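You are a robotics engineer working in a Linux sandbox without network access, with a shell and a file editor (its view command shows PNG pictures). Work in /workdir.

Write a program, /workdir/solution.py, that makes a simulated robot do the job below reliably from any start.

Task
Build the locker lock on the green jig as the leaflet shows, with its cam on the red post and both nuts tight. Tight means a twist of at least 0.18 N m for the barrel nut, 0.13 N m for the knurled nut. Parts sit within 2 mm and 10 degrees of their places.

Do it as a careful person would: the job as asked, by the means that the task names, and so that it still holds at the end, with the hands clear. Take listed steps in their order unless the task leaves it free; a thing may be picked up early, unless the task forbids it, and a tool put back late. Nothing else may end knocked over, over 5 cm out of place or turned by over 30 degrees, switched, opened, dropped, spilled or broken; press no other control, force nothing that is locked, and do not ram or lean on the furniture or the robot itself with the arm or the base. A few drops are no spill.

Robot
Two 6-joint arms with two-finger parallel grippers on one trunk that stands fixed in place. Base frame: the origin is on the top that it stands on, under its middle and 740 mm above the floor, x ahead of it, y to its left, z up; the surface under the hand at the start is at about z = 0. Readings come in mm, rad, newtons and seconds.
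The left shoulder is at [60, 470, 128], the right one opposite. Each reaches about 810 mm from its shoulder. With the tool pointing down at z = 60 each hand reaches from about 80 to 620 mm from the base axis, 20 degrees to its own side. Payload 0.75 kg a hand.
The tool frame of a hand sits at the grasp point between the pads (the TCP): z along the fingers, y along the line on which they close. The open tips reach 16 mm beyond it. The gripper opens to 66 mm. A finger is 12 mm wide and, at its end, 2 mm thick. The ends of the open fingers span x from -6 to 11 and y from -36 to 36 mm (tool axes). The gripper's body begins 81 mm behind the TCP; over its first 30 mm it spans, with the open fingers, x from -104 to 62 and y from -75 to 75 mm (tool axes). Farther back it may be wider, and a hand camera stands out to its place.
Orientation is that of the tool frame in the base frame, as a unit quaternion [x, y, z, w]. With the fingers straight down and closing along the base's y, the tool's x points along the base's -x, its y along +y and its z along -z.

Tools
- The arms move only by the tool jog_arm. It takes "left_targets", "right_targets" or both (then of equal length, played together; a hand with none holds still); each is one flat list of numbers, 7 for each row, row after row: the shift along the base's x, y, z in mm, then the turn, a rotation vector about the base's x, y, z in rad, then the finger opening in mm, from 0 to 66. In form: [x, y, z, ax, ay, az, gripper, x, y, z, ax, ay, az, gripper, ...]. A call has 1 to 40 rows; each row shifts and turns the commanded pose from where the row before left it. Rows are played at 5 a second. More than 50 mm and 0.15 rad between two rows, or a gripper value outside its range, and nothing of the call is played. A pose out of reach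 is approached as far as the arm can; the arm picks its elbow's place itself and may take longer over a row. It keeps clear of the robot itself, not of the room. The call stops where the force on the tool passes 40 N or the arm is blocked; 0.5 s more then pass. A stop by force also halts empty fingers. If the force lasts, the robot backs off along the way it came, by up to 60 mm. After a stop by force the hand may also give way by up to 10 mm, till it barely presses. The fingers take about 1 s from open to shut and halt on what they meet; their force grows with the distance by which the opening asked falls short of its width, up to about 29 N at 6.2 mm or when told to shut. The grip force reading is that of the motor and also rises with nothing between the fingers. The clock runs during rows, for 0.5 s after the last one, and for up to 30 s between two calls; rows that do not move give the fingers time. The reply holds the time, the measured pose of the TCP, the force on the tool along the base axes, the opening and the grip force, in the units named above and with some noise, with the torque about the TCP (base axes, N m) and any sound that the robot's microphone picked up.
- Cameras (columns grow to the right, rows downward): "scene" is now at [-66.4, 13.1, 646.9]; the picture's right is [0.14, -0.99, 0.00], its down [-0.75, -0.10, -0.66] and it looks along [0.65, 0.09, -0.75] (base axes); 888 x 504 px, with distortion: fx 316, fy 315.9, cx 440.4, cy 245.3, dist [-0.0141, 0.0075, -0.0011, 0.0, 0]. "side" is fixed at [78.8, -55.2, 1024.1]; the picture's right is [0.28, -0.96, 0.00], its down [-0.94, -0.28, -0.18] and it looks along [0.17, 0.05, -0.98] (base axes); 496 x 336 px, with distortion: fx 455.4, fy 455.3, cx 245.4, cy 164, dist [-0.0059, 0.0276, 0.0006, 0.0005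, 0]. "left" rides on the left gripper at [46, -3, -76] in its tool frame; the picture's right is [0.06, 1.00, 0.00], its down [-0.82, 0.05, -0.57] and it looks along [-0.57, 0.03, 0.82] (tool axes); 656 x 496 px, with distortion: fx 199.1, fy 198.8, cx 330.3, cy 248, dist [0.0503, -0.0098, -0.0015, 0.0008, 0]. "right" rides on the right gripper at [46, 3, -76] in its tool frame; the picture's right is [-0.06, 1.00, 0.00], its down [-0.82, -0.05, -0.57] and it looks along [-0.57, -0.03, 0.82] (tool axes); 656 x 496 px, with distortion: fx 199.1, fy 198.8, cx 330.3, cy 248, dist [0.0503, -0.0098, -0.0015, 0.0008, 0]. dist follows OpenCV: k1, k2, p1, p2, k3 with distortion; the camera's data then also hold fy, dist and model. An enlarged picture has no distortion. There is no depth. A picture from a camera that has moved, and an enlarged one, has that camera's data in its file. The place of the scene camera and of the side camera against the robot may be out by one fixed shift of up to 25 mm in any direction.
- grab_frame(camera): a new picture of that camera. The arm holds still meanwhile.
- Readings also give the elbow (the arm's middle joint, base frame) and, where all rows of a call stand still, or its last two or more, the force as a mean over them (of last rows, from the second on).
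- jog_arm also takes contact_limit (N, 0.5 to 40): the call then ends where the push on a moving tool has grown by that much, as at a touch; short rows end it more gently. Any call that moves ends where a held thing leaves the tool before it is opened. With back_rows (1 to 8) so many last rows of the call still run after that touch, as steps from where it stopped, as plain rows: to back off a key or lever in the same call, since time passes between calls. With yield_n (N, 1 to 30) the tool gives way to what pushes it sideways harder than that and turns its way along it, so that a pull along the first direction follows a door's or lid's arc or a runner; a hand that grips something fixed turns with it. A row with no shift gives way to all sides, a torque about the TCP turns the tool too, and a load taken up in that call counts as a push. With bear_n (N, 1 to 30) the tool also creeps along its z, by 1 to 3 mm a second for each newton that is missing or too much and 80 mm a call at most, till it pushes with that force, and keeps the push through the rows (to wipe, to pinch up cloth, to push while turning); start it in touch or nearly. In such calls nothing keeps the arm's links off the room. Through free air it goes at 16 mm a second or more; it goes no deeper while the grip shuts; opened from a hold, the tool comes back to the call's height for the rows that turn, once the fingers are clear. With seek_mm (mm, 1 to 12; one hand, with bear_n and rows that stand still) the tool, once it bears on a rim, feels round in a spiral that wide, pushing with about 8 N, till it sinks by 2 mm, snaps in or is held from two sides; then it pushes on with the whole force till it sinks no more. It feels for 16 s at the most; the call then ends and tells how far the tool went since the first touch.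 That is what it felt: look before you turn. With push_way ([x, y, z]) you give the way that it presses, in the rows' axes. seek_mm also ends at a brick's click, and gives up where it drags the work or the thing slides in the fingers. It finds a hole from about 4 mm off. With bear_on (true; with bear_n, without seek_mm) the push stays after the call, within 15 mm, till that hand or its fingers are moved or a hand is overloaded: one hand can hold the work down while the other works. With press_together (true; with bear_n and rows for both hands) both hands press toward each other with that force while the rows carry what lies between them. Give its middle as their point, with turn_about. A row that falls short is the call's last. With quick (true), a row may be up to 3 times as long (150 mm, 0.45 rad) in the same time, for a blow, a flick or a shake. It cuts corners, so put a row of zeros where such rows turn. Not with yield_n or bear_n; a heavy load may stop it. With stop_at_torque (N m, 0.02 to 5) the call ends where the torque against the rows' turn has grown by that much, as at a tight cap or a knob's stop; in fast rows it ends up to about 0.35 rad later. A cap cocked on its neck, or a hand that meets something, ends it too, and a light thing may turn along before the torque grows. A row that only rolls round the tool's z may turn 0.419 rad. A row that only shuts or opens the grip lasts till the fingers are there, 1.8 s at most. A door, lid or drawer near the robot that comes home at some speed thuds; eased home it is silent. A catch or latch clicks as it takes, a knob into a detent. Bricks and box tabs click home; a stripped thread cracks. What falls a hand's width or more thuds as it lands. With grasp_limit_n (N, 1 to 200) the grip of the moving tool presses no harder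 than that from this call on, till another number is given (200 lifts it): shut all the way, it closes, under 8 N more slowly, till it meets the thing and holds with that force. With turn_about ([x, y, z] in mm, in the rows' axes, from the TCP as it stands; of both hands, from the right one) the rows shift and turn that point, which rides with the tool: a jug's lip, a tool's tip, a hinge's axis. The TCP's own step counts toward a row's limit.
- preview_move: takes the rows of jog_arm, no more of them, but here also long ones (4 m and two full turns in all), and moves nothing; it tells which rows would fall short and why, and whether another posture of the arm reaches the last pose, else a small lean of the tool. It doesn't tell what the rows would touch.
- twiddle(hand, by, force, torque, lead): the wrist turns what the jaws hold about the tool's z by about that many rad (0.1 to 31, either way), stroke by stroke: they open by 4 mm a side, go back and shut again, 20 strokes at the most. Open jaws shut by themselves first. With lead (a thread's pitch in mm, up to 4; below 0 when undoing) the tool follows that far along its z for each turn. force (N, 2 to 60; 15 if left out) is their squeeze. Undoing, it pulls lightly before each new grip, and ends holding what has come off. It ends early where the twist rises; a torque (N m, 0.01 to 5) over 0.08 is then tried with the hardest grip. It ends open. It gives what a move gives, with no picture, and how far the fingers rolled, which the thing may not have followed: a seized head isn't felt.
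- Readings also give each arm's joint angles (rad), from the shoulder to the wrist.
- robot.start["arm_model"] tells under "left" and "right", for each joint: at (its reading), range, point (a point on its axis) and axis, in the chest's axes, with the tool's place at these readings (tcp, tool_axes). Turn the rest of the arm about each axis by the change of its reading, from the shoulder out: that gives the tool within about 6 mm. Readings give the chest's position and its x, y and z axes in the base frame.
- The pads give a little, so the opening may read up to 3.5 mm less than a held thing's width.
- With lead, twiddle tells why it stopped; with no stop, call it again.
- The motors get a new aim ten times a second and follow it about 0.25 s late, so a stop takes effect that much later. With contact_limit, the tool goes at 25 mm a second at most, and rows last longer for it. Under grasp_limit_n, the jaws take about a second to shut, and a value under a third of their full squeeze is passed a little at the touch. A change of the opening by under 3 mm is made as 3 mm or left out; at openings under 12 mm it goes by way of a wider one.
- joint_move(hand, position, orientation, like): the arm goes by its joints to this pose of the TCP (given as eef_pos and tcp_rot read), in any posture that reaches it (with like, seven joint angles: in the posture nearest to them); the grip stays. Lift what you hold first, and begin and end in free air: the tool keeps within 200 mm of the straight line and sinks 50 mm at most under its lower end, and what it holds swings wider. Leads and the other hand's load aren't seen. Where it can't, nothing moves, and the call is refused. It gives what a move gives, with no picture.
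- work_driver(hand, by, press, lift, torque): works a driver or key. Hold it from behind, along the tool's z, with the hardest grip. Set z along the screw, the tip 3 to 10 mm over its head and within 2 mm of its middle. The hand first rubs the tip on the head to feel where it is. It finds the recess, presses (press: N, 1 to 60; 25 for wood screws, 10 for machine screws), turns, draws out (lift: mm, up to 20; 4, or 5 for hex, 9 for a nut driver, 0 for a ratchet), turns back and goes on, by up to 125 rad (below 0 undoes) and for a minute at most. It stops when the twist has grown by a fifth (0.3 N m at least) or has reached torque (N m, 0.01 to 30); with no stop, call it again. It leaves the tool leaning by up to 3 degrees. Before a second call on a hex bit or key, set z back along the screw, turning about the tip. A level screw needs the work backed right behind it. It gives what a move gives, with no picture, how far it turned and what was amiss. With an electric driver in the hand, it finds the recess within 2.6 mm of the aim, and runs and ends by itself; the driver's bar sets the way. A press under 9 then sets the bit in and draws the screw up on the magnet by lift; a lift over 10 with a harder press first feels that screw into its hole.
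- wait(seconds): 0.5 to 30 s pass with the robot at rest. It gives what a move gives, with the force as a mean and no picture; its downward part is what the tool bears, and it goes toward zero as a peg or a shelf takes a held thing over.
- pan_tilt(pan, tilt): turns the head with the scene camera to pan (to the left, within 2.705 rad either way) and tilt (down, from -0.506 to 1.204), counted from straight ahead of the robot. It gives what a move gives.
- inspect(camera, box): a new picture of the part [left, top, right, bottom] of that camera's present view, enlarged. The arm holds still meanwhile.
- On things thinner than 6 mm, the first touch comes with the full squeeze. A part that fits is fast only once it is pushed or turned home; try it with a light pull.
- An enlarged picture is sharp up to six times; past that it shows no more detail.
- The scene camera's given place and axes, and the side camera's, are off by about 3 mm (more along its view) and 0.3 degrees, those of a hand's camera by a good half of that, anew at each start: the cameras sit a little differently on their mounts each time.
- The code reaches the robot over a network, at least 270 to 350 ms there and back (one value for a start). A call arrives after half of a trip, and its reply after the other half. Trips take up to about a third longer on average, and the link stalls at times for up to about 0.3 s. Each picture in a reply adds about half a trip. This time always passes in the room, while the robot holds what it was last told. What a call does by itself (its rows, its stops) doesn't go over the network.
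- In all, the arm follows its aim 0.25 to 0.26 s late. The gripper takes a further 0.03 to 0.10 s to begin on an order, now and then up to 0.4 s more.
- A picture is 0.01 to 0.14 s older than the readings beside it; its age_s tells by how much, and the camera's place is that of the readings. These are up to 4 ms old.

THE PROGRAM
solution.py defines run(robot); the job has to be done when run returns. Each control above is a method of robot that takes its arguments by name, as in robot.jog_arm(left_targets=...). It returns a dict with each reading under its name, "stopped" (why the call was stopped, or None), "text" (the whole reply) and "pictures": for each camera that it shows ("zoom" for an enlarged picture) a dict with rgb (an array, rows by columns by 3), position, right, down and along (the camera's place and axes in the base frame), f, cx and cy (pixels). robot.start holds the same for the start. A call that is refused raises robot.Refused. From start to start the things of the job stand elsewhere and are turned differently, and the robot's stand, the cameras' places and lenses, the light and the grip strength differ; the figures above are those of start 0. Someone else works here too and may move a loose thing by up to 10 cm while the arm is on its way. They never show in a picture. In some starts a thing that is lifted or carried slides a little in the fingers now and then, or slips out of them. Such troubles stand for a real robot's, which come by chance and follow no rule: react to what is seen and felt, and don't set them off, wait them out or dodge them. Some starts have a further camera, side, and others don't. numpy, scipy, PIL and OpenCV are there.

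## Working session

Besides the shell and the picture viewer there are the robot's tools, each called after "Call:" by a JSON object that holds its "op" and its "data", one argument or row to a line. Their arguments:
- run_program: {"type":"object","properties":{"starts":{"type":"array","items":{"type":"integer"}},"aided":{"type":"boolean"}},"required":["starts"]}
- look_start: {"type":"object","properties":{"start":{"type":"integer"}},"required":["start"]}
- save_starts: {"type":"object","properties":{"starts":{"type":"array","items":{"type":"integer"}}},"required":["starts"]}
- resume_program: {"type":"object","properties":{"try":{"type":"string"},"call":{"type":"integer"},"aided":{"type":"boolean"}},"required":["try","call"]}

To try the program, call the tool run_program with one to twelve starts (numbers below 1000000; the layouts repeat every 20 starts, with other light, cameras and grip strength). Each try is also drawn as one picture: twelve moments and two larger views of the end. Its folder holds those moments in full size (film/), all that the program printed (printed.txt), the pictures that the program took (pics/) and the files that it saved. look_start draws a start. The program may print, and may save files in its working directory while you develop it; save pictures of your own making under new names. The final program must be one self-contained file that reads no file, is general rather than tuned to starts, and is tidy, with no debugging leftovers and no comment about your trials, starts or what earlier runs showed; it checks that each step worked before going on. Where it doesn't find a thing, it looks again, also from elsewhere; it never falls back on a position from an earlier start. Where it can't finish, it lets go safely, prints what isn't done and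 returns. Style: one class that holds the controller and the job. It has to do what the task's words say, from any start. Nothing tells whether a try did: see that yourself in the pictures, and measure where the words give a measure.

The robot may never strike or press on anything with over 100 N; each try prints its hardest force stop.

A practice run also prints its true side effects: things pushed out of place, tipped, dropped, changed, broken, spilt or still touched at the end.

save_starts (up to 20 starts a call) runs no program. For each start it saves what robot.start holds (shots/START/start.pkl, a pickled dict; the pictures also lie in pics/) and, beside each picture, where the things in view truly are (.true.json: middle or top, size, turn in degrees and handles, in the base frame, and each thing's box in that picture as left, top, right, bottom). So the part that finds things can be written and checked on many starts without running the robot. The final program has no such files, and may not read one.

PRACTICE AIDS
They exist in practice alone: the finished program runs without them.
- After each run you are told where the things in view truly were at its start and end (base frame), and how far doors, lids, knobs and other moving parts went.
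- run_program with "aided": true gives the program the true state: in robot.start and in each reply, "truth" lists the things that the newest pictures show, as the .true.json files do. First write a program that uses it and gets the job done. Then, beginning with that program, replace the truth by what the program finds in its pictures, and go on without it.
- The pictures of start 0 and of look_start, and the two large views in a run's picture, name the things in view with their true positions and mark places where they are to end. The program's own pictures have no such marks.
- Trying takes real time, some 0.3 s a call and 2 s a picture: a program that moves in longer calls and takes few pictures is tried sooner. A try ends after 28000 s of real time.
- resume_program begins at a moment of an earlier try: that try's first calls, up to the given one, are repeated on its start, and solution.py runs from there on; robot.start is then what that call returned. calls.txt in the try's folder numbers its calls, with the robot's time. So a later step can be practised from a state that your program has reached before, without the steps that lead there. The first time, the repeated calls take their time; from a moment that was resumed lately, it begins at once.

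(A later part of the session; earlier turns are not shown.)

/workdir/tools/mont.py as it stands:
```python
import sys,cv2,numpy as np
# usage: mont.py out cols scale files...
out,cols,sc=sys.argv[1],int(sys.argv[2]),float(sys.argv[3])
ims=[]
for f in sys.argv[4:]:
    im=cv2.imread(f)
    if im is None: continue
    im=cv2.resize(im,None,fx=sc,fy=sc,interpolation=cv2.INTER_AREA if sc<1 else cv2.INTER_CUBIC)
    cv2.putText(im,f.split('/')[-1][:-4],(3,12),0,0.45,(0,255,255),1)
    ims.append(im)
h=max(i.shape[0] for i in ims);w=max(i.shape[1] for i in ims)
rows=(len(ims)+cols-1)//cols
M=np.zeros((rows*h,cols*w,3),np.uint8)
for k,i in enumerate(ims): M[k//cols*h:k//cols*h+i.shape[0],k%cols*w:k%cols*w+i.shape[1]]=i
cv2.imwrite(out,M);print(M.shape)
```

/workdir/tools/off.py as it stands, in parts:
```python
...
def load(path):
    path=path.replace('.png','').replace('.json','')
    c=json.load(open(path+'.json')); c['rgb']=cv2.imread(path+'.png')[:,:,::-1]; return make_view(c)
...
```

```bash
cd /workdir && tools/g 025_start12 89 500 | grep -v -E "wiggle|PREVIEW" | cut -c1-170 | head -70
```

```text
[89] STRESS DROP plug [-1.4 -0.07 55.1] yaw -0.3 lean [0.2 -0.8]
[91] TROUBLE STRESS plug
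[91] DUMP t91 clock 144.80
[98] search lock plug 0.17 0.1 [-8.0 -0.5 46.3] yaw 54.3 lean [0.1 -0.] off [51.1 57.6 55.9] tilt 0/99 yaw 54/-132.0 WRONG
[102] search lock plug 0.26 0.2 [-0.5 4.3 37.2] yaw 20.0 lean [-18.2 14.4] off [53. 66.9 45.4] tilt 24/99 yaw 20/-132.0 WRONG
[110] found door plate 0.78 off [5.9 0.4 0.3] tilt 0/0 yaw 151/-119.0
[112] found barrel nut 0.63 off [2.9 0.5 -0.5] tilt 0/0 yaw 3/-57.0
[113] found knurled nut 0.81 off [1.5 0.3 -0.5] tilt 0/0 yaw 0/-86.0
[114] found drive washer 0.75 off [2.5 0.2 0.1] tilt 0/0 yaw 173/-97.0
[120] found plug 0.25 NOTHING
[125] found large washer 0.71 off [3.4 -0.3 0.] tilt 0/0 yaw -0/-97.0
[127] found barrel 0.64 off [5.2 -1. -0.] tilt 26/27 yaw -97/-13.0
[130] found cam 0.67 off [2.4 0.3 -0.4] tilt 0/0 yaw -7/-97.0
[138] found plug 0.18 NOTHING
[144] found plug 0.67 off [5.7 2.6 0.3] tilt 98/99 yaw 76/-132.0
[157] plan plug left 3.32 open 0 pitch 91.4 tool [-48.6 -55.5 28.2] yaw -0.0 lean [19.6 0.] [-0. -32. 0.]
[160] look plug 0.64 like 1.0 rest -3.5 [-61.5 -74.8 7.1] yaw 75.8 lean [17.9 53.9] [-2.5 -2.7 -3.6] off [3.2 -0.1 -3.1] tilt 97/99 yaw 76/-132.0
[253] plan plug left 5.60 open 0 pitch 90.6 tool [-48.3 -63.0 24.9] yaw -0.0 lean [19.6 -0.] [-0. -32. 0.]
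[255] again plug 0.68 [-61.5 -74.7 8.8] yaw 76.3 lean [17.9 53.7] [-0.0 0.1 1.6 -1.6 1.1 -0.1]
[296] plan plug left 3.68 open 0 pitch 99.1 tool [-49.9 -82.2 30.8] yaw -0.0 lean [-0. -0.] [-12.2 -29.5 0.]
[299] look plug 0.55 like 0.9 rest -1.5 [-62.7 -101.4 9.3] yaw -147.5 lean [13.2 54.9] [-1.2 -7.5 0.5] off [3.3 -0.4 -1.7] tilt 100/99 yaw -148/176.0
[313] plan plug left 3.54 open 0 pitch 99.8 tool [-52.6 -89.3 32.1] yaw -0.0 lean [-0. 0.] [-12.2 -29.5 0.]
[315] again plug 0.55 [-62.8 -101.6 9.8] yaw -147.9 lean [13.4 54.8] [-0.0 -0.2 0.5 -0.1 -0.1 -0.2]
[343] plan plug left 3.26 open 0 pitch 82.7 tool [-62.8 -98.6 26.6] yaw -0.0 lean [13.9 13.9] [-12.2 -29.5 0.]
[346] look plug 0.49 like 1.0 rest -2.2 [-63.5 -125.1 8.5] yaw 46.4 lean [-0. 56.6] [6.5 -5.7 -1.3] off [3.2 -0.6 -2.2] tilt 99/99 yaw 46/-171.0
[347] plan plug left 1.90 open 0 pitch 98.9 tool [-60.3 -107.7 26.3] yaw 0.0 lean [-0. 0.] [-12.2 -29.5 0.]
[350] look plug 0.57 like 1.0 rest -1.2 [-63.0 -125.0 9.8] yaw 45.3 lean [0.2 56.5] [0.5 0.0 1.2] off [3.9 -0.5 -1.1] tilt 100/99 yaw 45/-171.0
[354] plan plug left 3.06 open 0 pitch 99.7 tool [-60.6 -110.0 27.2] yaw -45.0 lean [-0. 0.] [-12.2 -29.5 0.]
[357] look plug 0.60 like 0.9 rest -1.4 [-63.1 -125.4 9.4] yaw 45.8 lean [-0.1 56.6] [-0.1 -0.3 -0.4] off [3.6 -0.8 -1.3] tilt 99/99 yaw 46/-171.0
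[359] plan plug left 1.81 open 0 pitch 98.8 tool [-60.8 -110.3 27.1] yaw -45.0 lean [-0. 0.] [-12.2 -29.5 0.]
[361] again plug 0.50 [-63.3 -125.3 9.9] yaw 45.6 lean [-0.2 56.6] [-0.2 0.1 0.4 0.2 -0.2 0.1]
[382] plan plug left 3.42 open 0 pitch 98.6 tool [-67.5 -125.6 27.7] yaw 0.0 lean [-0. -0.] [-12.2 -29.5 0.]
[385] look plug 0.57 like 1.0 rest -1.9 [-71.7 -153.4 8.8] yaw 135.2 lean [0.8 56.6] [-1.0 -10.4 -1.0] off [4.1 -0.8 -1.9] tilt 99/99 yaw 135/-172.0
[386] plan plug left 2.61 open 0 pitch 99.0 tool [-68.2 -136.0 26.6] yaw 0.0 lean [-0. 0.] [-7.6 -18.4 0.]
[388] again plug 0.57 [-72.1 -153.2 9.8] yaw 134.8 lean [1. 56.5] [-0.4 0.2 1.0 -0.6 -0.1 -0.2]
[397] plan plug left 39.29 open 25 pitch 72.0 tool [-73.7 -147.7 17.4] yaw -89.9 lean [14.6 26.] 
[400] look plug 0.77 like 0.9 rest -0.5 [-77.8 -168.8 10.2] yaw 44.0 lean [1.1 56.6] [-1.0 -4.5 0.4] off [2.1 -0.2 -0.5] tilt 99/99 yaw 44/-172.0
[402] plan plug left 36.01 open 30 pitch 72.0 tool [-74.7 -152.3 17.9] yaw -89.9 lean [14.6 25.5] 
[404] again plug 0.71 [-77.7 -168.5 10.7] yaw 44.2 lean [1. 56.6] [0.1 0.2 0.4 0.1 0.1 -0.]
[410] width 15.10 [1.9 0.6 3.0 0.3 0.2 -0.5]
[412] again plug 0.65 [-77.8 -167.2 43.0] yaw 43.7 lean [1.2 56.7] [0.0 0.8 -0.3 0.2 -0.2 -0.0]
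[412] setdown 26.33 [93.3 162.3 22.5] yaw 150.0 lean [23.6 -13.7] part [79.6 170.0 11.] yaw -89.1 lean [49.1 -27.8]
[427] again plug 0.71 [80.0 170.2 8.9] yaw -89.8 lean [49.2 -28.2] [0.0 0.5 -0.9 -1.4 -1.4 -0.0]
[428] plan plug left 27.86 open 30 pitch 58.0 tool [96.3 160.9 15.8] yaw 150.2 lean [32. -18.3] 
[430] look plug 0.78 like 0.9 rest -2.0 [79.4 170.5 8.6] yaw 90.4 lean [49.2 -28.1] [-0.5 0.2 -0.2] off [2.2 1.1 -2.] tilt 98/98 yaw 90/75.0
[430] plan plug left 27.84 open 30 pitch 58.0 tool [95.8 161.2 15.4] yaw 150.3 lean [32.3 -18.4] 
[432] again plug 0.72 [79.6 170.1 9.1] yaw 90.3 lean [49.2 -28.1] [0.1 -0.3 0.5 -0.1 0.0 0.0]
[437] width 15.10 [0.3 -1.2 1.3 -0.0 0.3 0.3]
[439] again plug 0.66 [80.4 168.3 47.6] yaw 91.7 lean [49.3 -28.] [-0.0 0.0 0.0 1.0 -0.4 -0.0]
[439] setdown 9.25 [99.8 170.3 22.6] yaw 60.0 lean [19.8 34.3] part [96.9 165.2 2.5] yaw 1.0 lean [-7.1 -11.9]
[448] again plug 0.77 [98.9 168.0 -2.3] yaw 1.5 lean [0.3 -0.] [2.4 2. -2.5 -12.3 6.3 0.4]
[449] plan plug left 0.15 open 30 pitch 0.0 tool [102.2 167.2 20.6] yaw -13.5 lean [0.3 -0.] 
[451] look plug 0.60 like 1.0 rest -1.5 [101.0 167.3 -1.5] yaw 1.3 lean [0.1 -0.1] [2.0 -0.6 0.8] off [3.6 0.4 -1.] tilt 0/0 yaw 1/-88.0
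[451] plan plug left 0.01 open 30 pitch 0.0 tool [104.2 166.5 21.4] yaw -13.7 lean [0.1 -0.1] 
[453] again plug 0.68 [100.7 166.9 -1.6] yaw 1.6 lean [0.1 -0.1] [-0.2 -0.3 -0.0 0.0 0.0 0.2]
[458] width 14.80 [-1.3 0.7 -0.5 0.5 -0.4 0.1]
[460] again plug 0.69 [100.4 165.0 37.6] yaw 1.8 lean [-0. 0.2] [-0.3 -0.0 0.0 -0. 0.0 -0.0]
[465] lock 0.67 [0.1 -0.1 -0.0] yaw -0.0 lean [-0.1 0.1]
[467] again plug 0.68 [-0.4 1.1 65.9] yaw -89.9 lean [0.1 -0.] [0.0 0.0 -0.0 0.0 -0.0 0.1]
[469] again plug 0.68 [-0.4 -0.0 42.3] yaw -89.9 lean [0.2 -0.] [0.0 0.0 0.1 -0.0 -0.0 0.0]
[483] again plug 0.65 [0.0 -0.9 39.3] yaw -89.8 lean [0.5 -0.1] [-0. -0.0 -0.0 0.0 -0.0 0.0]
[483] inserted plug [0.01 -0.9 39.3] yaw -89.8 lean [0.5 -0.1]
[485] again plug 0.70 [-0.0 1.7 42.7] yaw 0.2 lean [0.2 -0.2] [0. 0. -0.0 0.0 0.0 -0.1]
[494] again plug 0.70 [-0.6 -0.3 27.6] yaw 0.2 lean [-0.6 -1.] [-0.0 0.0 0.2 0.0 -0.1 0.1]
[494] inserted plug [-0.69 -0.3 27.6] yaw 0.2 lean [-0.6 -1.]
[497] again plug 0.69 [-0.4 -0.3 27.2] yaw -0.1 lean [0.1 0.] [0.2 0.0 -0.3 -1.0 0.7 -0.2]
[497] RELEASED plug [-0.42 -0.3 27.2] yaw -0.1 lean [0.1 0.] off [3.1 -0.5 -0.1] tilt 0/0 yaw -0/-90.0
[498] DUMP barrel clock 612.10
```

```bash
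cd /workdir && tools/g 025_start15 152 358 | grep -v -E "wiggle|PREVIEW|again|found" | cut -c1-170 | head -40; echo; tools/g 025_start17 1 330 | grep -E "barrel|TROUBLE" | grep -v "nut" | cut -c1-170 | head -20;  grep -E "cand barrel [0-9]" runs/025_start17/debug.txt | head -24
```

```text
[152] STRESS DROP barrel [-0.7 0.19 67.6] yaw 0.2 lean [0.1 0.1]
[154] TROUBLE STRESS barrel
[154] DUMP t154 clock 294.00
[159] search lock barrel 0.26 0.0 [0.1 -0.2 16.4] yaw 57.5 lean [-0. -0.] off [-104.1 -73.6 12.9] tilt 0/111 yaw 57/-161.0 WRONG
[161] search lock barrel 0.25 0.0 [-0.0 0.9 19.6] yaw -61.4 lean [0. -0.] off [-104.3 -72.3 16.1] tilt 0/111 yaw -61/-161.0 WRONG
[163] search lock plug 0.62 0.9 [0.3 -0.3 28.1] yaw 0.6 lean [-0.1 0.1] off [6. -1.4 0.8] tilt 0/0 yaw 1/90.0
[188] plan barrel left 42.54 open 33.6 pitch 72.0 tool [102.6 68.6 20.4] yaw 26.3 lean [-32.1 -15.9] 
[191] look barrel 0.64 like 0.7 rest -1.2 [117.5 76.3 13.8] yaw -61.8 lean [-48.4 -23.7] [0.5 0.6 -1.2] off [6.2 -0.4 -1.] tilt 110/111 yaw -62/-161.0
[191] plan barrel left 40.30 open 33.6 pitch 72.0 tool [103.2 69.3 19.3] yaw 26.1 lean [-31.6 -15.5] 
[197] width 20.80 [-0.8 0.1 -0.5 0.7 -0.3 -0.2]
[202] setdown 24.81 [-98.3 155.3 21.8] yaw 60.0 lean [-13.5 -23.3] part [-90.6 168.7 14.5] yaw -26.7 lean [-28.1 -49.]
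[216] plan barrel left 38.00 open 33.6 pitch 72.0 tool [-98.0 152.5 20.0] yaw 57.9 lean [-18.8 -29.8] 
[219] look barrel 0.59 like 0.5 rest -0.5 [-89.2 166.0 14.3] yaw 145.4 lean [-28.6 -45.7] [0.3 -0. -0.1] off [6.5 -1.6 -0.5] tilt 110/111 yaw 145/-114.0
[220] plan barrel left 37.76 open 33.6 pitch 72.0 tool [-97.7 152.5 19.8] yaw 57.9 lean [-18.7 -29.8] 
[226] width 20.80 [-0.9 0.0 -0.5 0.4 -0.5 -0.2]
[230] setdown 23.12 [-98.4 155.0 22.0] yaw 60.0 lean [-13.3 -23.] part [-90.6 168.7 14.6] yaw 146.8 lean [-28. -49.]
[241] plan barrel left 38.13 open 33.6 pitch 72.0 tool [-100.1 153.8 20.0] yaw 62.1 lean [-16.5 -31.2] 
[244] look barrel 0.60 like 0.6 rest -0.1 [-92.5 167.9 14.6] yaw 153.9 lean [-25.2 -47.7] [0.2 -0.0 0.0] off [5.8 -1. -0.2] tilt 110/111 yaw 154/-125.0
[246] plan barrel left 37.66 open 33.6 pitch 72.0 tool [-99.9 153.8 20.1] yaw 62.1 lean [-16.4 -31.] 
[252] width 20.80 [0.1 -0.4 0.6 0.1 0.0 0.0]
[255] setdown 22.97 [-161.3 155.5 23.3] yaw 60.0 lean [-13.5 -23.4] part [-153.7 168.7 14.5] yaw 151.6 lean [-28.1 -49.]
[257] SAID stopped in row 5 (left hand): the held thing left the tool; the commanded pose is now the measured one
[257] TROUBLE the left arm did not get there: stopped in row 5 (left hand): the held thing left the tool; the commanded pose is now the measured one
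[257] DUMP t257 clock 503.80
[263] search lock barrel 0.27 0.0 [0.0 -0.0 16.1] yaw 57.4 lean [-0. -0.] off [156.2 -200.8 15.6] tilt 0/0 yaw 57/37.0 WRONG
[265] search lock barrel 0.26 0.0 [-0.2 0.8 19.5] yaw 119.3 lean [0.1 0.] off [155.8 -200. 19.] tilt 0/0 yaw 119/37.0 WRONG
[267] search lock plug 0.64 0.9 [0.5 -0.3 28.2] yaw 89.9 lean [-0.1 0.1] off [6.1 -1.4 0.8] tilt 0/0 yaw 90/90.0
[292] plan barrel left 0.81 open 33.6 pitch 0.0 tool [-147.7 197.0 21.0] yaw -53.2 lean [-0.1 -0.2] 
[296] look barrel 0.74 like 0.8 rest 0.3 [-150.5 199.0 0.4] yaw 126.1 lean [-0. 0.4] [-0.9 -0.7 0.3] off [5.5 -1.7 -0.1] tilt 0/0 yaw 126/37.0
[297] plan barrel left 0.02 open 33.6 pitch 0.0 tool [-148.6 196.5 21.4] yaw -53.9 lean [-0. 0.4] 
[305] width 18.60 [-0.8 -0.1 -1.6 0.4 -0.0 -0.1]
[310] lock 0.59 [0.3 -0.2 27.5] yaw 89.9 lean [0. 0.]
[335] inserted barrel [0.28 -0.8 43.1] yaw 179.7 lean [-0.3 0.1]
[354] inserted barrel [0.02 -0.8 31.1] yaw 180.0 lean [-0.3 -0.2]
[357] RELEASED barrel [0.35 -0.8 31.3] yaw 179.6 lean [-0.5 0.1] off [5.9 -1. -0.2] tilt 1/0 yaw 180/89.0
[358] DUMP door_plate clock 678.10
[358] plan door plate left 4.96 open 58 pitch 0.0 tool [3.3 201.9 33.7] yaw -58.8 lean [-0.1 -0.] 

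[56] found barrel 0.54 off [-3.4 -6.7 10.3] tilt 28/28 yaw 61/162.0
[129] DUMP barrel clock 190.30
[129] plan barrel left 8.47 open 33.6 pitch 28.0 tool [118.3 215.0 35.8] yaw -124.4 lean [12.5 -17.4] 
[131] look barrel 0.67 like 0.9 rest -4.9 [117.9 224.4 5.5] yaw 75.5 lean [25.8 5.6] [6.4 6.8 -11.3] off [2.9 0.1 -0.9] tilt 27/28 yaw 75/162.0
[131] TROUBLE the barrel is not where it was
[159] found barrel 0.38 off [-3.5 -6.7 10.4] tilt 29/28 yaw -118/162.0
[161] plan barrel left 9.41 open 33.6 pitch 28.0 tool [118.4 214.9 35.8] yaw -122.9 lean [13.2 -17.8] 
[164] look barrel 0.69 like 0.9 rest -4.6 [117.9 224.3 5.7] yaw -103.5 lean [25.7 5.6] [6.5 6.7 -11.1] off [2.9 -0. -0.8] tilt 27/28 yaw -104/162.0
[164] TROUBLE the barrel is not where it was
[192] found barrel 0.28 NOTHING
[209] found barrel 0.34 NOTHING
[222] found barrel 0.30 NOTHING
[235] found barrel 0.31 NOTHING
[250] found barrel 0.21 NOTHING
[263] found barrel 0.23 NOTHING
[276] found barrel 0.12 NOTHING
[276] TROUBLE the barrel is nowhere to be seen
[301] found barrel 0.27 NOTHING
[318] found barrel 0.55 off [-3.5 5.7 10.2] tilt 27/28 yaw -50/162.0
[318] plan barrel left 3.97 open 33.6 pitch 0.0 tool [119.0 234.6 36.] yaw 130.2 lean [25.7 5.8] 
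[55]   cand barrel 0.280 0.56 0.95 off [-3.4 -6.7 10.3] tilt 28/28 yaw 61/162.0
[56]   cand barrel 0.171 0.23 0.02 off [ -67.3 -526.1    4.5] tilt 0/28 yaw 127/162.0 WRONG
[152]   cand barrel 0.278 0.56 0.96 off [-3.5 -6.7 10.4] tilt 29/28 yaw -118/162.0
[153]   cand barrel 0.172 0.24 0.02 off [ -67.3 -526.2    4.5] tilt 0/28 yaw 127/162.0 WRONG
[154]   cand barrel 0.097 0.20 0.16 off [ -30.4 -507.8    8.7] tilt 117/28 yaw -108/162.0 WRONG
[155]   cand barrel 0.045 0.30 0.92 off [-263.   104.7   -1.1] tilt 103/28 yaw 83/162.0 WRONG
[156]   cand barrel 0.030 0.53 0.95 off [-3.5 -6.8 10.3] tilt 29/28 yaw 73/162.0
[157]   cand barrel 0.027 0.20 0.95 off [-266.6 -633.6   -1.6] tilt 105/28 yaw -8/162.0 WRONG
[158]   cand barrel 0.023 0.11 0.96 off [-226.4 -667.3   -5.5] tilt 0/28 yaw -121/162.0 WRONG
[159]   cand barrel 0.021 0.12 0.92 off [-365.2  104.    -5.5] tilt 0/28 yaw 136/162.0 WRONG
[185]   cand barrel 0.279 0.57 0.96 off [-3.4 -6.6 10.2] tilt 28/28 yaw -107/162.0
[186]   cand barrel 0.171 0.25 0.02 off [ -67.3 -526.2    4.5] tilt 0/28 yaw 125/162.0 WRONG
[187]   cand barrel 0.095 0.25 0.00 off [  -3.6 -501.1   11.8] tilt 78/28 yaw -109/162.0 WRONG
[188]   cand barrel 0.045 0.18 0.91 off [-262.1  105.7   -1.1] tilt 103/28 yaw -8/162.0 WRONG
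[189]   cand barrel 0.030 0.54 0.96 off [-3.5 -6.7 10.3] tilt 28/28 yaw -105/162.0
[190]   cand barrel 0.026 0.21 0.97 off [-266.2 -633.9   -1.6] tilt 106/28 yaw 29/162.0 WRONG
[191]   cand barrel 0.023 0.20 0.96 off [-232.1 -668.1   -1.7] tilt 106/28 yaw -155/162.0 WRONG
[192]   cand barrel 0.021 0.19 0.98 off [-380.4   97.6   -0.9] tilt 129/28 yaw 20/162.0 WRONG
[202]   cand barrel 0.227 0.56 0.93 off [-2.4  4.7 10.2] tilt 28/28 yaw -99/162.0
[203]   cand barrel 0.171 0.12 0.98 off [ 53.  120.9  -2.1] tilt 155/28 yaw 176/162.0 WRONG
[204]   cand barrel 0.127 0.19 0.24 off [ -99.9 -134.1   -0.9] tilt 130/28 yaw -83/162.0 WRONG
[205]   cand barrel 0.056 0.30 0.12 off [-132.2 -135.1   -1. ] tilt 131/28 yaw -87/162.0 WRONG
[206]   cand barrel 0.054 0.27 0.05 off [-85.6 -93.3   8.4] tilt 112/28 yaw 65/162.0 WRONG
[207]   cand barrel 0.044 0.36 0.90 off [74.6 33.9  1.9] tilt 79/28 yaw -55/162.0 WRONG
```

```bash
cd /workdir && n=$(grep -m1 "STRESS DROP barrel" runs/025_start4/debug.txt | sed -E 's/\[([0-9]+).*/\1/'); tools/g 025_start4 $((n-60)) $((n+200)) | grep -E "barrel|TROUBLE|width" | grep -v "nut" | cut -c1-170 | head -40;  tools/g 025_start4 $n $((n+200)) a | grep -E "cand barrel [0-9]" | grep -v WRONG | head; ls runs/025_start4/o*top.jpg | head -12
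```

```text
[370] DUMP barrel clock 589.90
[378] plan barrel left 27.90 open 33.6 pitch 65.0 tool [-38.1 300.6 24.5] yaw -105.2 lean [-17.1 -29.8] 
[382] look barrel 0.67 like 0.9 rest -0.6 [-36.0 302.1 6.5] yaw 66.9 lean [1.1 28.6] [-0.9 0.5 -0.6] off [1.3 0.5 -1.1] tilt 30/31 yaw 67/-20.0
[397] plan barrel left 31.78 open 33.6 pitch 72.0 tool [-39.8 300.3 22.8] yaw -106.4 lean [-20.8 -34.5] 
[399] again barrel 0.62 [-36.1 302.0 6.7] yaw 66.6 lean [1.1 28.6] [-0.0 -0.1 0.1 -0.0 -0.1 -0.2]
[404] width 18.60 [-0.1 0.0 -0.7 -1.4 -0.3 -0.8]
[406] again barrel 0.59 [-36.8 300.2 45.7] yaw 66.8 lean [1.4 29.] [0.3 0.1 -0.0 0.0 0.3 -0.2]
[409] STRESS DROP barrel [-115.4 209.1 52.98] yaw -20.4 lean [40. -41.1]
[411] TROUBLE STRESS barrel
[434] found barrel 0.53 off [1. 1. -0.5] tilt 180/180 yaw -73/-89.0
[440] plan barrel left 0.70 open 0 pitch 179.5 tool [-63.5 214. 24.0] yaw -90.0 lean [0. 0.] [-32. 0. 0.]
[444] look barrel 0.68 like 0.9 rest -0.0 [-64.5 217.4 16.9] yaw 141.9 lean [0.1 -0.4] [-1.0 0.1 -0.0] off [-0.1 1.1 -0.5] tilt 180/180 yaw 142/-89.0
[448] plan barrel left 0.17 open 0 pitch 179.5 tool [-64.5 214.1 24.] yaw -90.0 lean [0. 0.] [-32. 0. 0.]
[450] again barrel 0.79 [-64.6 217.7 17.1] yaw 130.9 lean [0.2 -2.2] [-0.0 0.2 0.2 -1.7 -0.1 -0.]
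[456] plan barrel left 1.30 open 0 pitch 177.7 tool [-81.4 215.4 24.4] yaw -45.0 lean [-0. 0.] [-14.1 14.1 0.]
[458] look barrel 0.69 like 0.8 rest -0.5 [-93.7 217.3 16.5] yaw -155.9 lean [0.3 -0.4] [-9.9 -0.3 -0.6] off [-0.3 1.5 -1.] tilt 179/180 yaw -156/-89.0
[459] plan barrel left 0.19 open 0 pitch 179.4 tool [-91.4 215.0 23.5] yaw -45.0 lean [-0. 0.] [7.6 18.4 0.]
[461] again barrel 0.77 [-93.9 217.1 17.2] yaw -113.7 lean [2.2 -1.6] [-0.1 -0.2 0.8 -1.1 -1.9 0.0]
[470] plan barrel left 1.82 open 0 pitch 177.2 tool [-86.0 228.2 24.6] yaw 0.0 lean [-0. 0.] [-18.4 7.6 0.]
[473] look barrel 0.26 like 0.9 rest -0.4 [-79.4 228.0 19.0] yaw -73.4 lean [-31.1 -10.7] [9.8 -0.2 1.7] off [4.7 -1.5 -36.9] tilt 145/178 yaw -73/-43.0
[473] TROUBLE the barrel is not where it was
[503] found barrel 0.19 NOTHING
[519] found barrel 0.31 NOTHING
[526] found barrel 0.18 NOTHING
[539] found barrel 0.33 NOTHING
[554] found barrel 0.29 NOTHING
[567] found barrel 0.21 NOTHING
[580] found barrel 0.23 NOTHING
[580] TROUBLE the barrel is nowhere to be seen
[601] found barrel 0.59 off [3.5 -6.8 0.1] tilt 113/111 yaw -177/109.0
[603] plan barrel left 1.09 open 0 pitch 112.5 tool [190.8 428.0 41.6] yaw -90.0 lean [0. 0.] [-14.1 14.1 0.]
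[606] look barrel 0.38 like 0.9 rest -1.7 [192.5 428.1 13.6] yaw -85.6 lean [-10.6 52.2] [0.3 4.4 -1.7] off [3.6 -2.3 -1.5] tilt 112/111 yaw -86/109.0
[606] TROUBLE the barrel is not where it was
[433] cand barrel 0.276 0.62 0.7 off [1. 1. -0.5] tilt 180/180 yaw -73/-89.0
[599] cand barrel 0.216 0.62 0.8 off [3.5 -6.8 0.1] tilt 113/111 yaw -177/109.0
[601] cand barrel 0.168 0.52 0.8 off [3.6 -6.2 -0.1] tilt 109/111 yaw -172/109.0
runs/025_start4/o0074_top.jpg
runs/025_start4/o0161_top.jpg
runs/025_start4/o0301_top.jpg
runs/025_start4/o0436_top.jpg
runs/025_start4/o0505_top.jpg
runs/025_start4/o0519_top.jpg
runs/025_start4/o0526_top.jpg
runs/025_start4/o0539_top.jpg
runs/025_start4/o0554_top.jpg
runs/025_start4/o0567_top.jpg
runs/025_start4/o0580_top.jpg
runs/025_start4/o0603_top.jpg
```

```bash
cd /workdir && n=$(grep -m1 "STRESS DROP barrel" runs/025_start5/debug.txt | sed -E 's/\[([0-9]+).*/\1/'); tools/g 025_start5 $n 440 | grep -v -E "found [a-z ]+ 0.[0-9]+ off|DUMP" | cut -c1-220 | head -40; grep -m1 -B4 "TROUBLE.*out of reach" runs/025_start5/debug.txt
```

```text
[327] STRESS DROP barrel [14.49 21.9 71.3] yaw -179.8 lean [0.1 -0.1]
[329] TROUBLE STRESS barrel
[334] search lock barrel 0.24 0.0 [0.5 -0.4 14.] yaw 55.7 lean [-0. -0.] off [-50.5 -44.1 2.4] tilt 0/107 yaw 56/-74.0 WRONG
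[336] search lock barrel 0.28 0.1 [-0.5 0.5 18.7] yaw 121.8 lean [0. 0.] off [-51.6 -43.2 7.2] tilt 0/107 yaw 122/-74.0 WRONG
[338] search lock plug 0.67 1.0 [0.1 -0.4 28.1] yaw 89.5 lean [-0.2 0.1] off [-3.3 0.3 0.7] tilt 0/0 yaw 89/-90.0
[362] plan barrel right 47.03 open 28.6 pitch 100.0 tool [46.6 41.1 30.3] yaw 134.4 lean [-4.6 -15.6] 
[365] look barrel 0.53 like 0.7 rest -1.5 [40.3 50.8 21.0] yaw 60.8 lean [43.1 -34.2] [-0.2 0.5 -1.7] off [-4.3 2.1 -1.3] tilt 106/107 yaw 61/-74.0
[365] plan barrel right 1.19 open 0 pitch 106.3 tool [44.3 48.1 47.8] yaw 135.0 lean [-0. -0.] [14.1 14.1 0.]
[367] look barrel 0.26 like 0.9 rest 0.2 [40.8 51.0 22.9] yaw 129.1 lean [42.7 -33.8] [0.5 0.1 1.9] off [-3.9 2.4 0.4] tilt 108/107 yaw 129/-74.0
[367] TROUBLE the barrel is not where it was
[374] search lock barrel 0.28 0.0 [-5.5 0.7 41.9] yaw -177.7 lean [-14.5 -7.6] off [-58.7 -44.1 30.] tilt 17/107 yaw -178/-74.0 WRONG
[376] search lock barrel 0.28 0.1 [-0.5 0.5 18.5] yaw 104.9 lean [-0. 0.1] off [-51.6 -43.1 7.] tilt 0/107 yaw 105/-74.0 WRONG
[378] search lock plug 0.68 1.0 [-0.1 -0.3 28.1] yaw -0.4 lean [-0.2 0.] off [-3.6 0.3 0.7] tilt 0/0 yaw -0/-90.0
[404] found barrel 0.35 NOTHING
[421] found barrel 0.34 NOTHING
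[434] found barrel 0.35 NOTHING
[449] plan barrel left 0.02 open 0 pitch 107.79 tool [47.33 41.14 47.13] yaw -90.0 lean [0. 0.] [ 29.56 -12.25   0.  ]
[450]   glide 4 [-0.8  -0.4  -1.19  0.16 -0.08 -0.09] [ 1.  1.  3.  1. -0.  0.]
[451] again barrel 0.50 [41.02 49.1  20.34] yaw 97.8 lean [ 42.3 -34.5] [ -0.04  -0.37  -0.02  47.02 -38.06 -19.82]
[452] SAID left hand out of reach, approached as far as the arm can: row 8 (row 8: the arm would meet the robot's body; short by 13.0 mm and 0.14 rad)
[452] TROUBLE the left arm did not get there: out of reach
```

```bash
cd /workdir && tools/g 025_start5 445 462 a | cut -c1-200; cd runs; python ../tools/mont.py /tmp/m.jpg 4 0.5 025_start4/o0444_look.jpg 025_start4/o0461_again.jpg 025_start4/o0473_look.jpg 025_start4/o0606_look.jpg 025_start5/o0365_look.jpg 025_start5/o0367_look.jpg 025_start5/o0451_again.jpg 025_start5/o0434_top.jpg
```

```text
[445] cand barrel 0.044 0.24 0.9 off [111.8 131.3 -4.] tilt 42/107 yaw 177/-74.0 WRONG
[446] cand barrel 0.038 0.16 0.8 off [-28.1 82.7 2.9] tilt 140/107 yaw -3/-74.0 WRONG
[447] cand barrel 0.030 0.65 0.8 off [-2.7 3.1 0.7] tilt 103/107 yaw -59/-74.0
[447] found barrel 0.43 off [-2.4 1.4 0.6] tilt 104/107 yaw 117/-74.0
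[447] plan barrel left 0.11 open 0 pitch 103.9 tool [48.6 41.8 49.7] yaw -90.0 lean [0. 0.] [7.6 18.4 0.]
[447] travel left 1 0.00 31.31
[448] glide 8 [1.72 1.3 0.7 -0.1 -0.1 -0.2] [1. 1. 3. 1. -0. 0.]
[449] look barrel 0.52 like 0.8 rest -2.2 [41.0 49.4 20.3] yaw 34.8 lean [42.6 -34.1] [-1.2 -0.8 -2.2] off [-3.7 0.8 -2.2] tilt 108/107 yaw 35/-74.0
[449] plan barrel left 0.02 open 0 pitch 107.7 tool [47.3 41.1 47.1] yaw -90.0 lean [0. 0.] [29.5 -12.2 0.]
[450] glide 4 [-0.8 -0.4 -1.19 0.1 -0.0 -0.0] [1. 1. 3. 1. -0. 0.]
[451] again barrel 0.50 [41.0 49.1 20.3] yaw 97.8 lean [42.3 -34.5] [-0.0 -0.3 -0.0 47.0 -38.0 -19.8]
[452] SAID left hand out of reach, approached as far as the arm can: row 8 (row 8: the arm would meet the robot's body; short by 13.0 mm and 0.14 rad)
[452] TROUBLE the left arm did not get there: out of reach
[452] DUMP t452 clock 1018.30
[454] SAID left hand out of reach, approached as far as the arm can: row 1 (row 1: the arm would meet the robot's body; short by 7.0 mm and 0.017 rad)
[454] TROUBLE the left arm did not get there: out of reach
[454] DUMP t454 clock 1021.90
[456] SAID left hand out of reach, approached as far as the arm can: row 1 (row 1: the arm would meet the robot's body; short by 8.0 mm and 0.017 rad)
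[456] TROUBLE the left arm did not get there: out of reach
[456] DUMP t456 clock 1025.40
[458] SAID left hand out of reach, approached as far as the arm can: row 1 (row 1: the arm would meet the robot's body; short by 8.0 mm and 0.017 rad)
[458] TROUBLE the left arm did not get there: out of reach
[458] DUMP t458 clock 1028.90
[460] SAID left hand out of reach, approached as far as the arm can: row 1 (row 1: the arm would meet the robot's body; short by 8.0 mm and 0.017 rad)
[460] TROUBLE the left arm did not get there: out of reach
[460] DUMP t460 clock 1032.40
[462] SAID left hand out of reach, approached as far as the arm can: row 1 (row 1: the arm would meet the robot's body; short by 7.0 mm and 0.017 rad)
[462] TROUBLE the left arm did not get there: out of reach
[462] DUMP t462 clock 1035.90
(520, 1312, 3)
```

View /tmp/m.jpg

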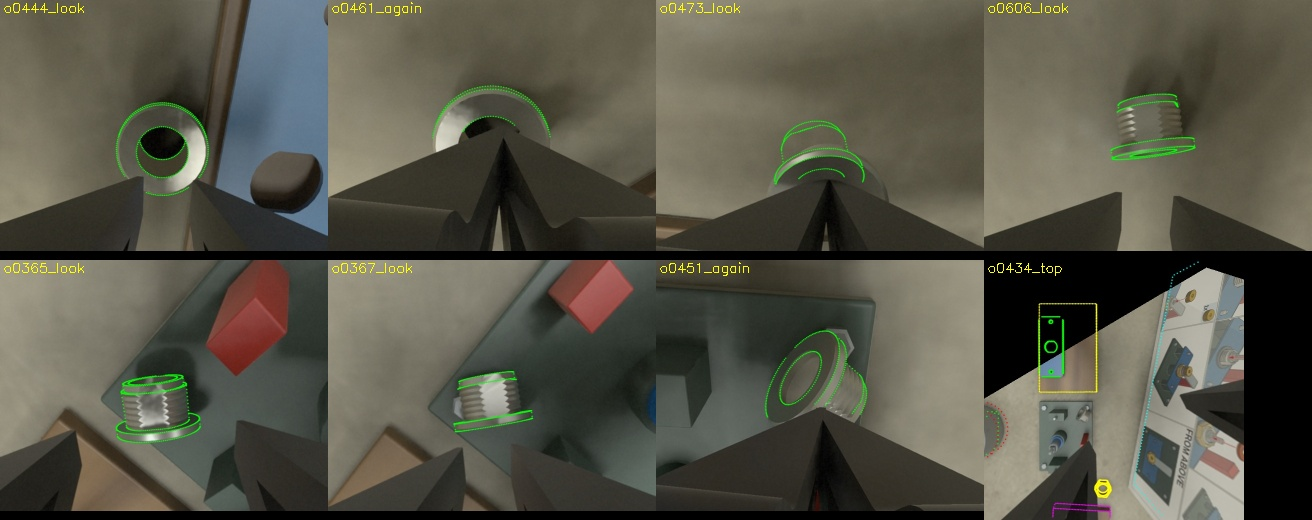

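```bash
cd /workdir && python - <<'EOF'
import pickle
L=pickle.load(open(f'/workdir/runs/025_start5/log.pkl','rb')); h='left'
for j in range(450,460):
    if h+'_eef_pos' in L[j][2]: print(j,L[j][0],len(L[j][1].get(h+'_targets',[]))//7,L[j][2][h+'_eef_pos'],L[j][2][h+'_joint angles'],L[j][2][h+'_grip_width'])
EOF
n=$(grep -m1 "STRESS DROP knurled" runs/025_start13/debug.txt | sed -E 's/\[([0-9]+).*/\1/'); tools/g 025_start13 $n $((n+160)) | grep -v -E "found [a-z ]+ 0.[0-9]+ off|DUMP|again|wiggle" | cut -c1-150 | head -40; grep TROUBLE runs/025_start13/debug.txt | cut -c1-60 | tail -4
```

```text
450 jog_arm 6 [206.0, 20.2, 58.7] [1.262, 0.452, 0.0, 1.51, -0.016, 1.127, -0.269] 0.0
452 jog_arm 8 [160.7, -16.5, 116.5] [1.662, 0.766, 0.0, 1.03, -0.831, 1.772, 0.222] 0.0
453 jog_arm 7 [160.6, -16.8, 116.7] [1.662, 0.766, 0.0, 1.026, -0.831, 1.772, 0.222] 0.0
454 jog_arm 8 [160.5, -16.9, 116.7] [1.662, 0.766, 0.0, 1.026, -0.831, 1.772, 0.222] 0.0
455 jog_arm 7 [160.5, -17.1, 116.6] [1.663, 0.768, 0.0, 1.025, -0.831, 1.773, 0.222] 0.0
456 jog_arm 8 [160.4, -17.2, 116.6] [1.663, 0.768, 0.0, 1.025, -0.831, 1.773, 0.222] 0.0
457 jog_arm 7 [160.3, -17.4, 116.6] [1.663, 0.77, 0.0, 1.023, -0.833, 1.773, 0.222] 0.0
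458 jog_arm 8 [160.2, -17.4, 116.5] [1.663, 0.77, 0.0, 1.023, -0.833, 1.773, 0.222] 0.0
459 jog_arm 7 [160.1, -17.5, 116.4] [1.663, 0.77, 0.0, 1.021, -0.833, 1.773, 0.222] 0.0
[606] STRESS DROP knurled nut [72.52 148.8 41.1] yaw 9.9 lean [-0.2 0.1]
[608] TROUBLE STRESS knurled nut
[613] search lock knurled nut 0.30 0.2 [-2.2 1.1 51.8] yaw 0.0 lean [-0. -0.] off [-78.9 -159.2 51.3] tilt 0/0 yaw 0/-179.0 WRONG
[615] search lock knurled nut 0.56 0.0 [0.4 0.3 44.4] yaw -0.0 lean [0. -0.] off [-76.2 -160.1 43.9] tilt 0/0 yaw -0/-179.0 WRONG
[617] search lock cam 0.67 0.9 [0.0 0.0 50.9] yaw -1.5 lean [-0.1 -0.] off [4.4 -1.7 0.5] tilt 0/0 yaw -2/-91.0
[624] plan knurled nut left 0.55 open 35.8 pitch 0.0 tool [81.4 159.2 18.5] yaw -45.0 lean [0.1 0.1] 
[627] look knurled nut 0.56 like 1.0 rest -1.4 [81.1 159.8 -1.4] yaw 0.0 lean [0.1 0.] [-0.2 0.5 -1.4] off [4.5 -0.6 -2.] tilt 0/0 yaw 0/-179.0
[627] plan knurled nut left 0.00 open 35.8 pitch 0.0 tool [81.1 159.8 17.0] yaw -45.0 lean [0.1 0.] 
[632] width 20.50 [-0.1 -0.6 0.1 0.2 -0.5 -0.1]
[636] lock 0.63 [0.2 -0.1 27.3] yaw 89.1 lean [-0. -0.]
[654] inserted knurled nut [0.62 -0.2 59.1] yaw 120.0 lean [-1.2 0.4]
[656] stroke 30.29 False -2.7 [0.2 0.3 76.7] yaw 129.1 lean [-0.3 0.2] w 20.5 0.0 3.5 [-6.0, -95.0, 81.0, 175.0, -92.0]
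[660] gripped 20.50 [0.2 0.9 0.0 -0.2 -0.1 -0.5]
[662] stroke 29.08 False -2.7 [0.0 0.5 76.1] yaw 129.1 lean [-0.1 0.2] w 20.5 0.0 2.3 [54.0, -95.0, 81.0, 175.0, -91.0]
[667] gripped 20.50 [0.1 -0.4 0.7 -0.4 -0.2 0.2]
[669] stroke 23.23 False -2.7 [0.4 0.0 75.9] yaw 129.3 lean [-0.2 0.2] w 20.5 0.0 3.5 [115.0, -95.0, 81.0, 174.0, -92.0]
[675] gripped 20.50 [0.5 0.4 0.6 -0.1 -0.2 -0.0]
[677] stroke 17.68 False -2.7 [-0.0 0.3 74.7] yaw 129.2 lean [-0.1 0.] w 20.5 0.0 3.0 [175.0, -95.0, 81.0, 174.0, -91.0]
[682] gripped 20.50 [0.2 0.0 0.6 -0.3 -0.1 -0.0]
[684] stroke 14.38 False -2.7 [0.7 -0.0 74.3] yaw 129.2 lean [0. 0.1] w 20.5 0.0 1.9 [-125.0, -95.0, 81.0, 174.0, -91.0]
[689] gripped 20.50 [0.3 -0. 0.8 -0.1 0.0 0.0]
[691] stroke 7.84 False -2.7 [0.5 -0.2 73.7] yaw 129.6 lean [-0. -0.1] w 20.5 0.0 2.5 [-65.0, -95.0, 81.0, 174.0, -91.0]
[696] gripped 20.50 [0.1 -0.1 0.4 0.2 0.1 0.1]
[698] stroke 0.85 False -2.7 [0.5 -0.4 71.9] yaw 129.1 lean [0.2 -0.5] w 20.5 0.0 0.4 [-5.0, -95.0, 81.0, 175.0, -91.0]
[702] gripped 20.50 [0.1 -0.0 -0.2 0.5 0.2 -0.4]
[704] SAID stopped in row 10 (left hand): the torque grew by the amount asked; the commanded pose is now the measured one
[704] stroke -4.52 True 1.2 [0.3 -0.3 72.0] yaw 0.3 lean [0.3 -0.5] w 20.5 -0.0 1.9 [-73.0, -95.0, 81.0, 174.0, -92.0]
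[706] tighten 1.23 0.1 lag -15.3 w 20.5 [0.3 -0.3 72.0] yaw -0.5 lean [0.3 -0.5] [-74.0, -96.0, 81.0, 174.0, -93.0]
[707] tighten 1.20 0.1 lag -21.3 w 20.5 [0.3 -0.3 72.0] yaw -1.9 lean [0.3 -0.5] [-75.0, -97.0, 81.0, 172.0, -94.0]
[708] tighten 1.17 0.2 lag -19.2 w 20.5 [0.1 -0.3 72.0] yaw -3.8 lean [0.3 -0.5] [-76.0, -98.0, 81.0, 172.0, -94.0]
[709] tighten 1.14 0.1 lag -17.2 w 20.5 [0.0 -0.3 71.9] yaw -5.6 lean [0.3 -0.5] [-78.0, -98.0, 81.0, 172.0, -94.0]
[710] tighten 1.11 0.2 lag -19.1 w 20.5 [0.1 -0.3 71.9] yaw -7.2 lean [0.3 -0.5] [-79.0, -98.0, 81.0, 172.0, -94.0]
[711] tighten 1.08 0.2 lag -19.0 w 20.5 [0.0 -0.3 71.8] yaw -8.9 lean [0.3 -0.5] [-80.0, -98.0, 81.0, 172.0, -95.0]
[712] tighten 1.05 0.2 lag -19.0 w 20.5 [-0.0 -0.2 71.8] yaw -10.6 lean [0.3 -0.5] [-80.0, -98.0, 81.0, 172.0, -95.0]
[713] tighten 1.02 0.2 lag -20.7 w 20.5 [-0.3 -0.2 71.8] yaw -12.2 lean [0.3 -0.5] [-81.0, -98.0, 81.0, 171.0, -95.0]
[714] tighten 0.99 0.2 lag -20.4 w 20.8 [-0.5 -0.3 71.9] yaw -14.0 lean [0.4 -0.4] [-81.0, -98.0, 81.0, 171.0, -95.0]
[715] tighten 0.96 0.2 lag -16.2 w 20.8 [-0.8 -0.1 72.0] yaw -16.0 lean [0.4 -0.5] [-81.0, -98.0, 81.0, 171.0, -95.0]
[716] tighten 0.93 0.2 lag -17.9 w 20.8 [-1.1 -0.1 72.0] yaw -17.5 lean [0.4 -0.5] [-81.0, -98.0, 81.0, 172.0, -95.0]
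[717] tighten 0.90 0.1 lag -15.4 w 20.8 [-1.4 -0.0 72.1] yaw -19.4 lean [0.5 -0.5] [-82.0, -98.0, 81.0, 172.0, -95.0]
[718] tighten 0.87 0.2 lag -14.8 w 20.8 [-1.6 0.0 72.1] yaw -21.2 lean [0.7 -0.5] [-82.0, -98.0, 81.0, 172.0, -95.0]
[1125] TROUBLE the knurled nut does not get tight
[1780] TROUBLE the knurled nut does not get tight
[2026] TROUBLE the left arm did not get there: stopped in ro
[2684] TROUBLE the knurled nut does not get tight
```

```bash
cd /workdir && python - <<'EOF'
import pickle,re,glob,numpy as np
for r in sorted(glob.glob('runs/02[45]_start*')):
    L=pickle.load(open(r+'/log.pkl','rb')); seqs=[]; cur=None
    for l in open(r+'/debug.txt'):
        m=re.match(r'\[(\d+)\]\s+(stroke|tighten|ease) (\S+) (\S+)',l)
        if not m: continue
        if m[2]=='stroke': cur=[]; seqs.append(cur)
        else:
            j=int(m[1]); h=[k for k in L[j][1] if 'targets' in k][0].split('_')[0]
            if not cur: cur.append(f"w{L[j][2][h+'_grip_width']} F{L[j][2][h+'_grasp_force']}")
            cur.append(('e' if m[2]=='ease' else '')+m[4].replace('0.','.'))
    for s in [s for s in seqs if s][:5]: print(r[5:],' '.join(s))
EOF
```

```text
024_start0 w26.2 F28.0 .06 .18 .25 .14 .17 .30 .27 .40 .44 e-.02 e-.10 e-.21 e-.35
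024_start0 w20.4 F28.9 .07 .12 .12 .17 .23 .25 .24 .27 .18 .30 .31 e.13 e.07 e.02 e-.06 e-.06 e-.02 e-.03
024_start1 w26.2 F23.7 .11 .19 .24 .29 .25 .31 .30 .38 .38
024_start1 w26.2 F23.1 .29 .42 .49 e.11 e.06 e-.02 e-.14 e-.22 e-.27
024_start1 w20.9 F23.5 .02 .11 .11 .20 .12 .19 .25 .15 .24 .22 .17 .14 .19 .09 .16 .06 .05 .05 .19
024_start1 w20.5 F23.7 .00 .10 .13 .18 .28 .30 .27 .33 e.14 e.10 e-.03 e-.06 e-.09 e-.01 e-.05
024_start10 w26.0 F30.7 .07 .23 .25 .25 .40 .36 .41 .49 e.23 e-.04 e-.18 e-.25
024_start10 w20.2 F32.4 .16 .14 .13 .16 .18 .28 .20 .22 .30 .29 .32 e.12 e.02 e-.04 e-.06 e-.06 e-.01
024_start11 w26.1 F31.7 .00 .24 .24 .22 .24 .33 .30 .38 .39 .48 e.11 e-.04 e-.13 e-.29
024_start11 w20.4 F33.1 .07 .12 .18 .20 .20 .22 .20 .24 .25 .26 .24 .27 .33 e.13 e.02 e.07 e-.03 e-.04 e-.02 e-.02
024_start6 w26.0 F31.4 .08 .17 .24 .25 .28 .33 .37 .42 .45 e.15 e-.09 e-.23 e-.34
024_start6 w20.4 F33.3 .10 .20 .21 .23 .22 .26 .29 .30 .32 e.11 e.06 e-.01 e-.03 e.00 e-.01 e-.03
024_start7 w26.2 F27.9 .06 .23 .25 .33 .25 .38 .37 .44 e.06 e-.09 e-.15 e-.26
024_start8 w26.0 F24.8 .17 .19 .21 .25 .25 .28 .39 .33 .39 .45 e.10 e-.04 e-.06 e-.17 e-.26
024_start8 w20.5 F25.1 .12 .13 .13 .08 .16 .16 .17 .16 .14 .27 .18 .19 .27 .22 .35 .28 e.11 e.07 e.01 e-.03 e-.02 e-.04
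024_start9 w26.0 F27.9 .14 .16 .24 .19 .25 .27 .33 .42 .37 .45 e.11 e-.05 e-.07 e-.22 e-.30
024_start9 w20.2 F28.5 .04 .10 .11 .19 .20 .23 .21 .22 .23 .28 .25 .28 .33 e.10 e.02 e-.02 e-.04 e-.07 e-.03 e-.02
025_start13 w26.3 F20.4 .03 .24 .23 .31 .34 .38 .42 .42
025_start13 w20.5 F20.9 .13 .19 .21 .19 .22 .25 .23 .24 .22 .24 .24 .19 .20 .15 .14 .12 .10 .23 .28
025_start13 w20.5 F21.2 .14 .17 .22 .25 .30 .25 .19 .21 .16 .21 .16 .18 .12 .11 .04 .11 .15 .06 .17
025_start13 w20.5 F21.5 .18 .18 .21 .20 .15 .20 .16 .08 .04 .09 .14 .13 .21 .11 .21 .17 .23 .29 .13
025_start13 w20.5 F21.4 .14 .19 .24 .25 .23 .24 .22 .18 .19 .17 .17 .15 .11 .10 .08 .06 .10 .16 .17
025_start18 w26.0 F32.3 .05 .11 .15 .13 .16 .13 .17 .16 .06 .11 .16 .06 .16 .12 .10 .07 .12 .12 .12
025_start18 w26.0 F31.5 .09 .20 .20 .24 .24 .34 .35 .37 .42 .47
025_start19 w26.0 F31.2 .03 .23 .23 .27 .30 .35 .36 .40 .49
025_start19 w20.2 F33.4 .08 .08 .15 .14 .18 .17 .22 .20 .19 .24 .16 .24 .21 .26 .20 .29 .26 .26 .32
025_start19 w20.2 F33.3 .01 .09 .21 .27 .34 e.12 e.04 e.03 e-.02 e.00
025_start2 w26.1 F31.2 .04 .23 .24 .26 .23 .33 .33 .40 .43
025_start2 w20.4 F32.9 .07 .08 .15 .16 .16 .15 .17 .28 .22 .28 .22 .39 e.13 e.08 e-.01 e-.10 e-.04 e-.08
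025_start3 w25.9 F31.5 .04 .26 .26 .26 .32 .34 .34 .36 .37 .37 .43 .44
025_start3 w20.3 F33.1 .15 .19 .22 .21 .27 .26 .28 .29 .30 .30 .33 e.16 e.08 e.03 e.00 e-.02
025_start7 w26.2 F28.2 -.02 .16 .19 .25 .37 .32 .42 .43
025_start7 w20.4 F29.1 .11 .16 .25 .19 .30 .23 .30 .24 .32 .34 e.10 e.01 e-.05 e-.09 e-.05
```

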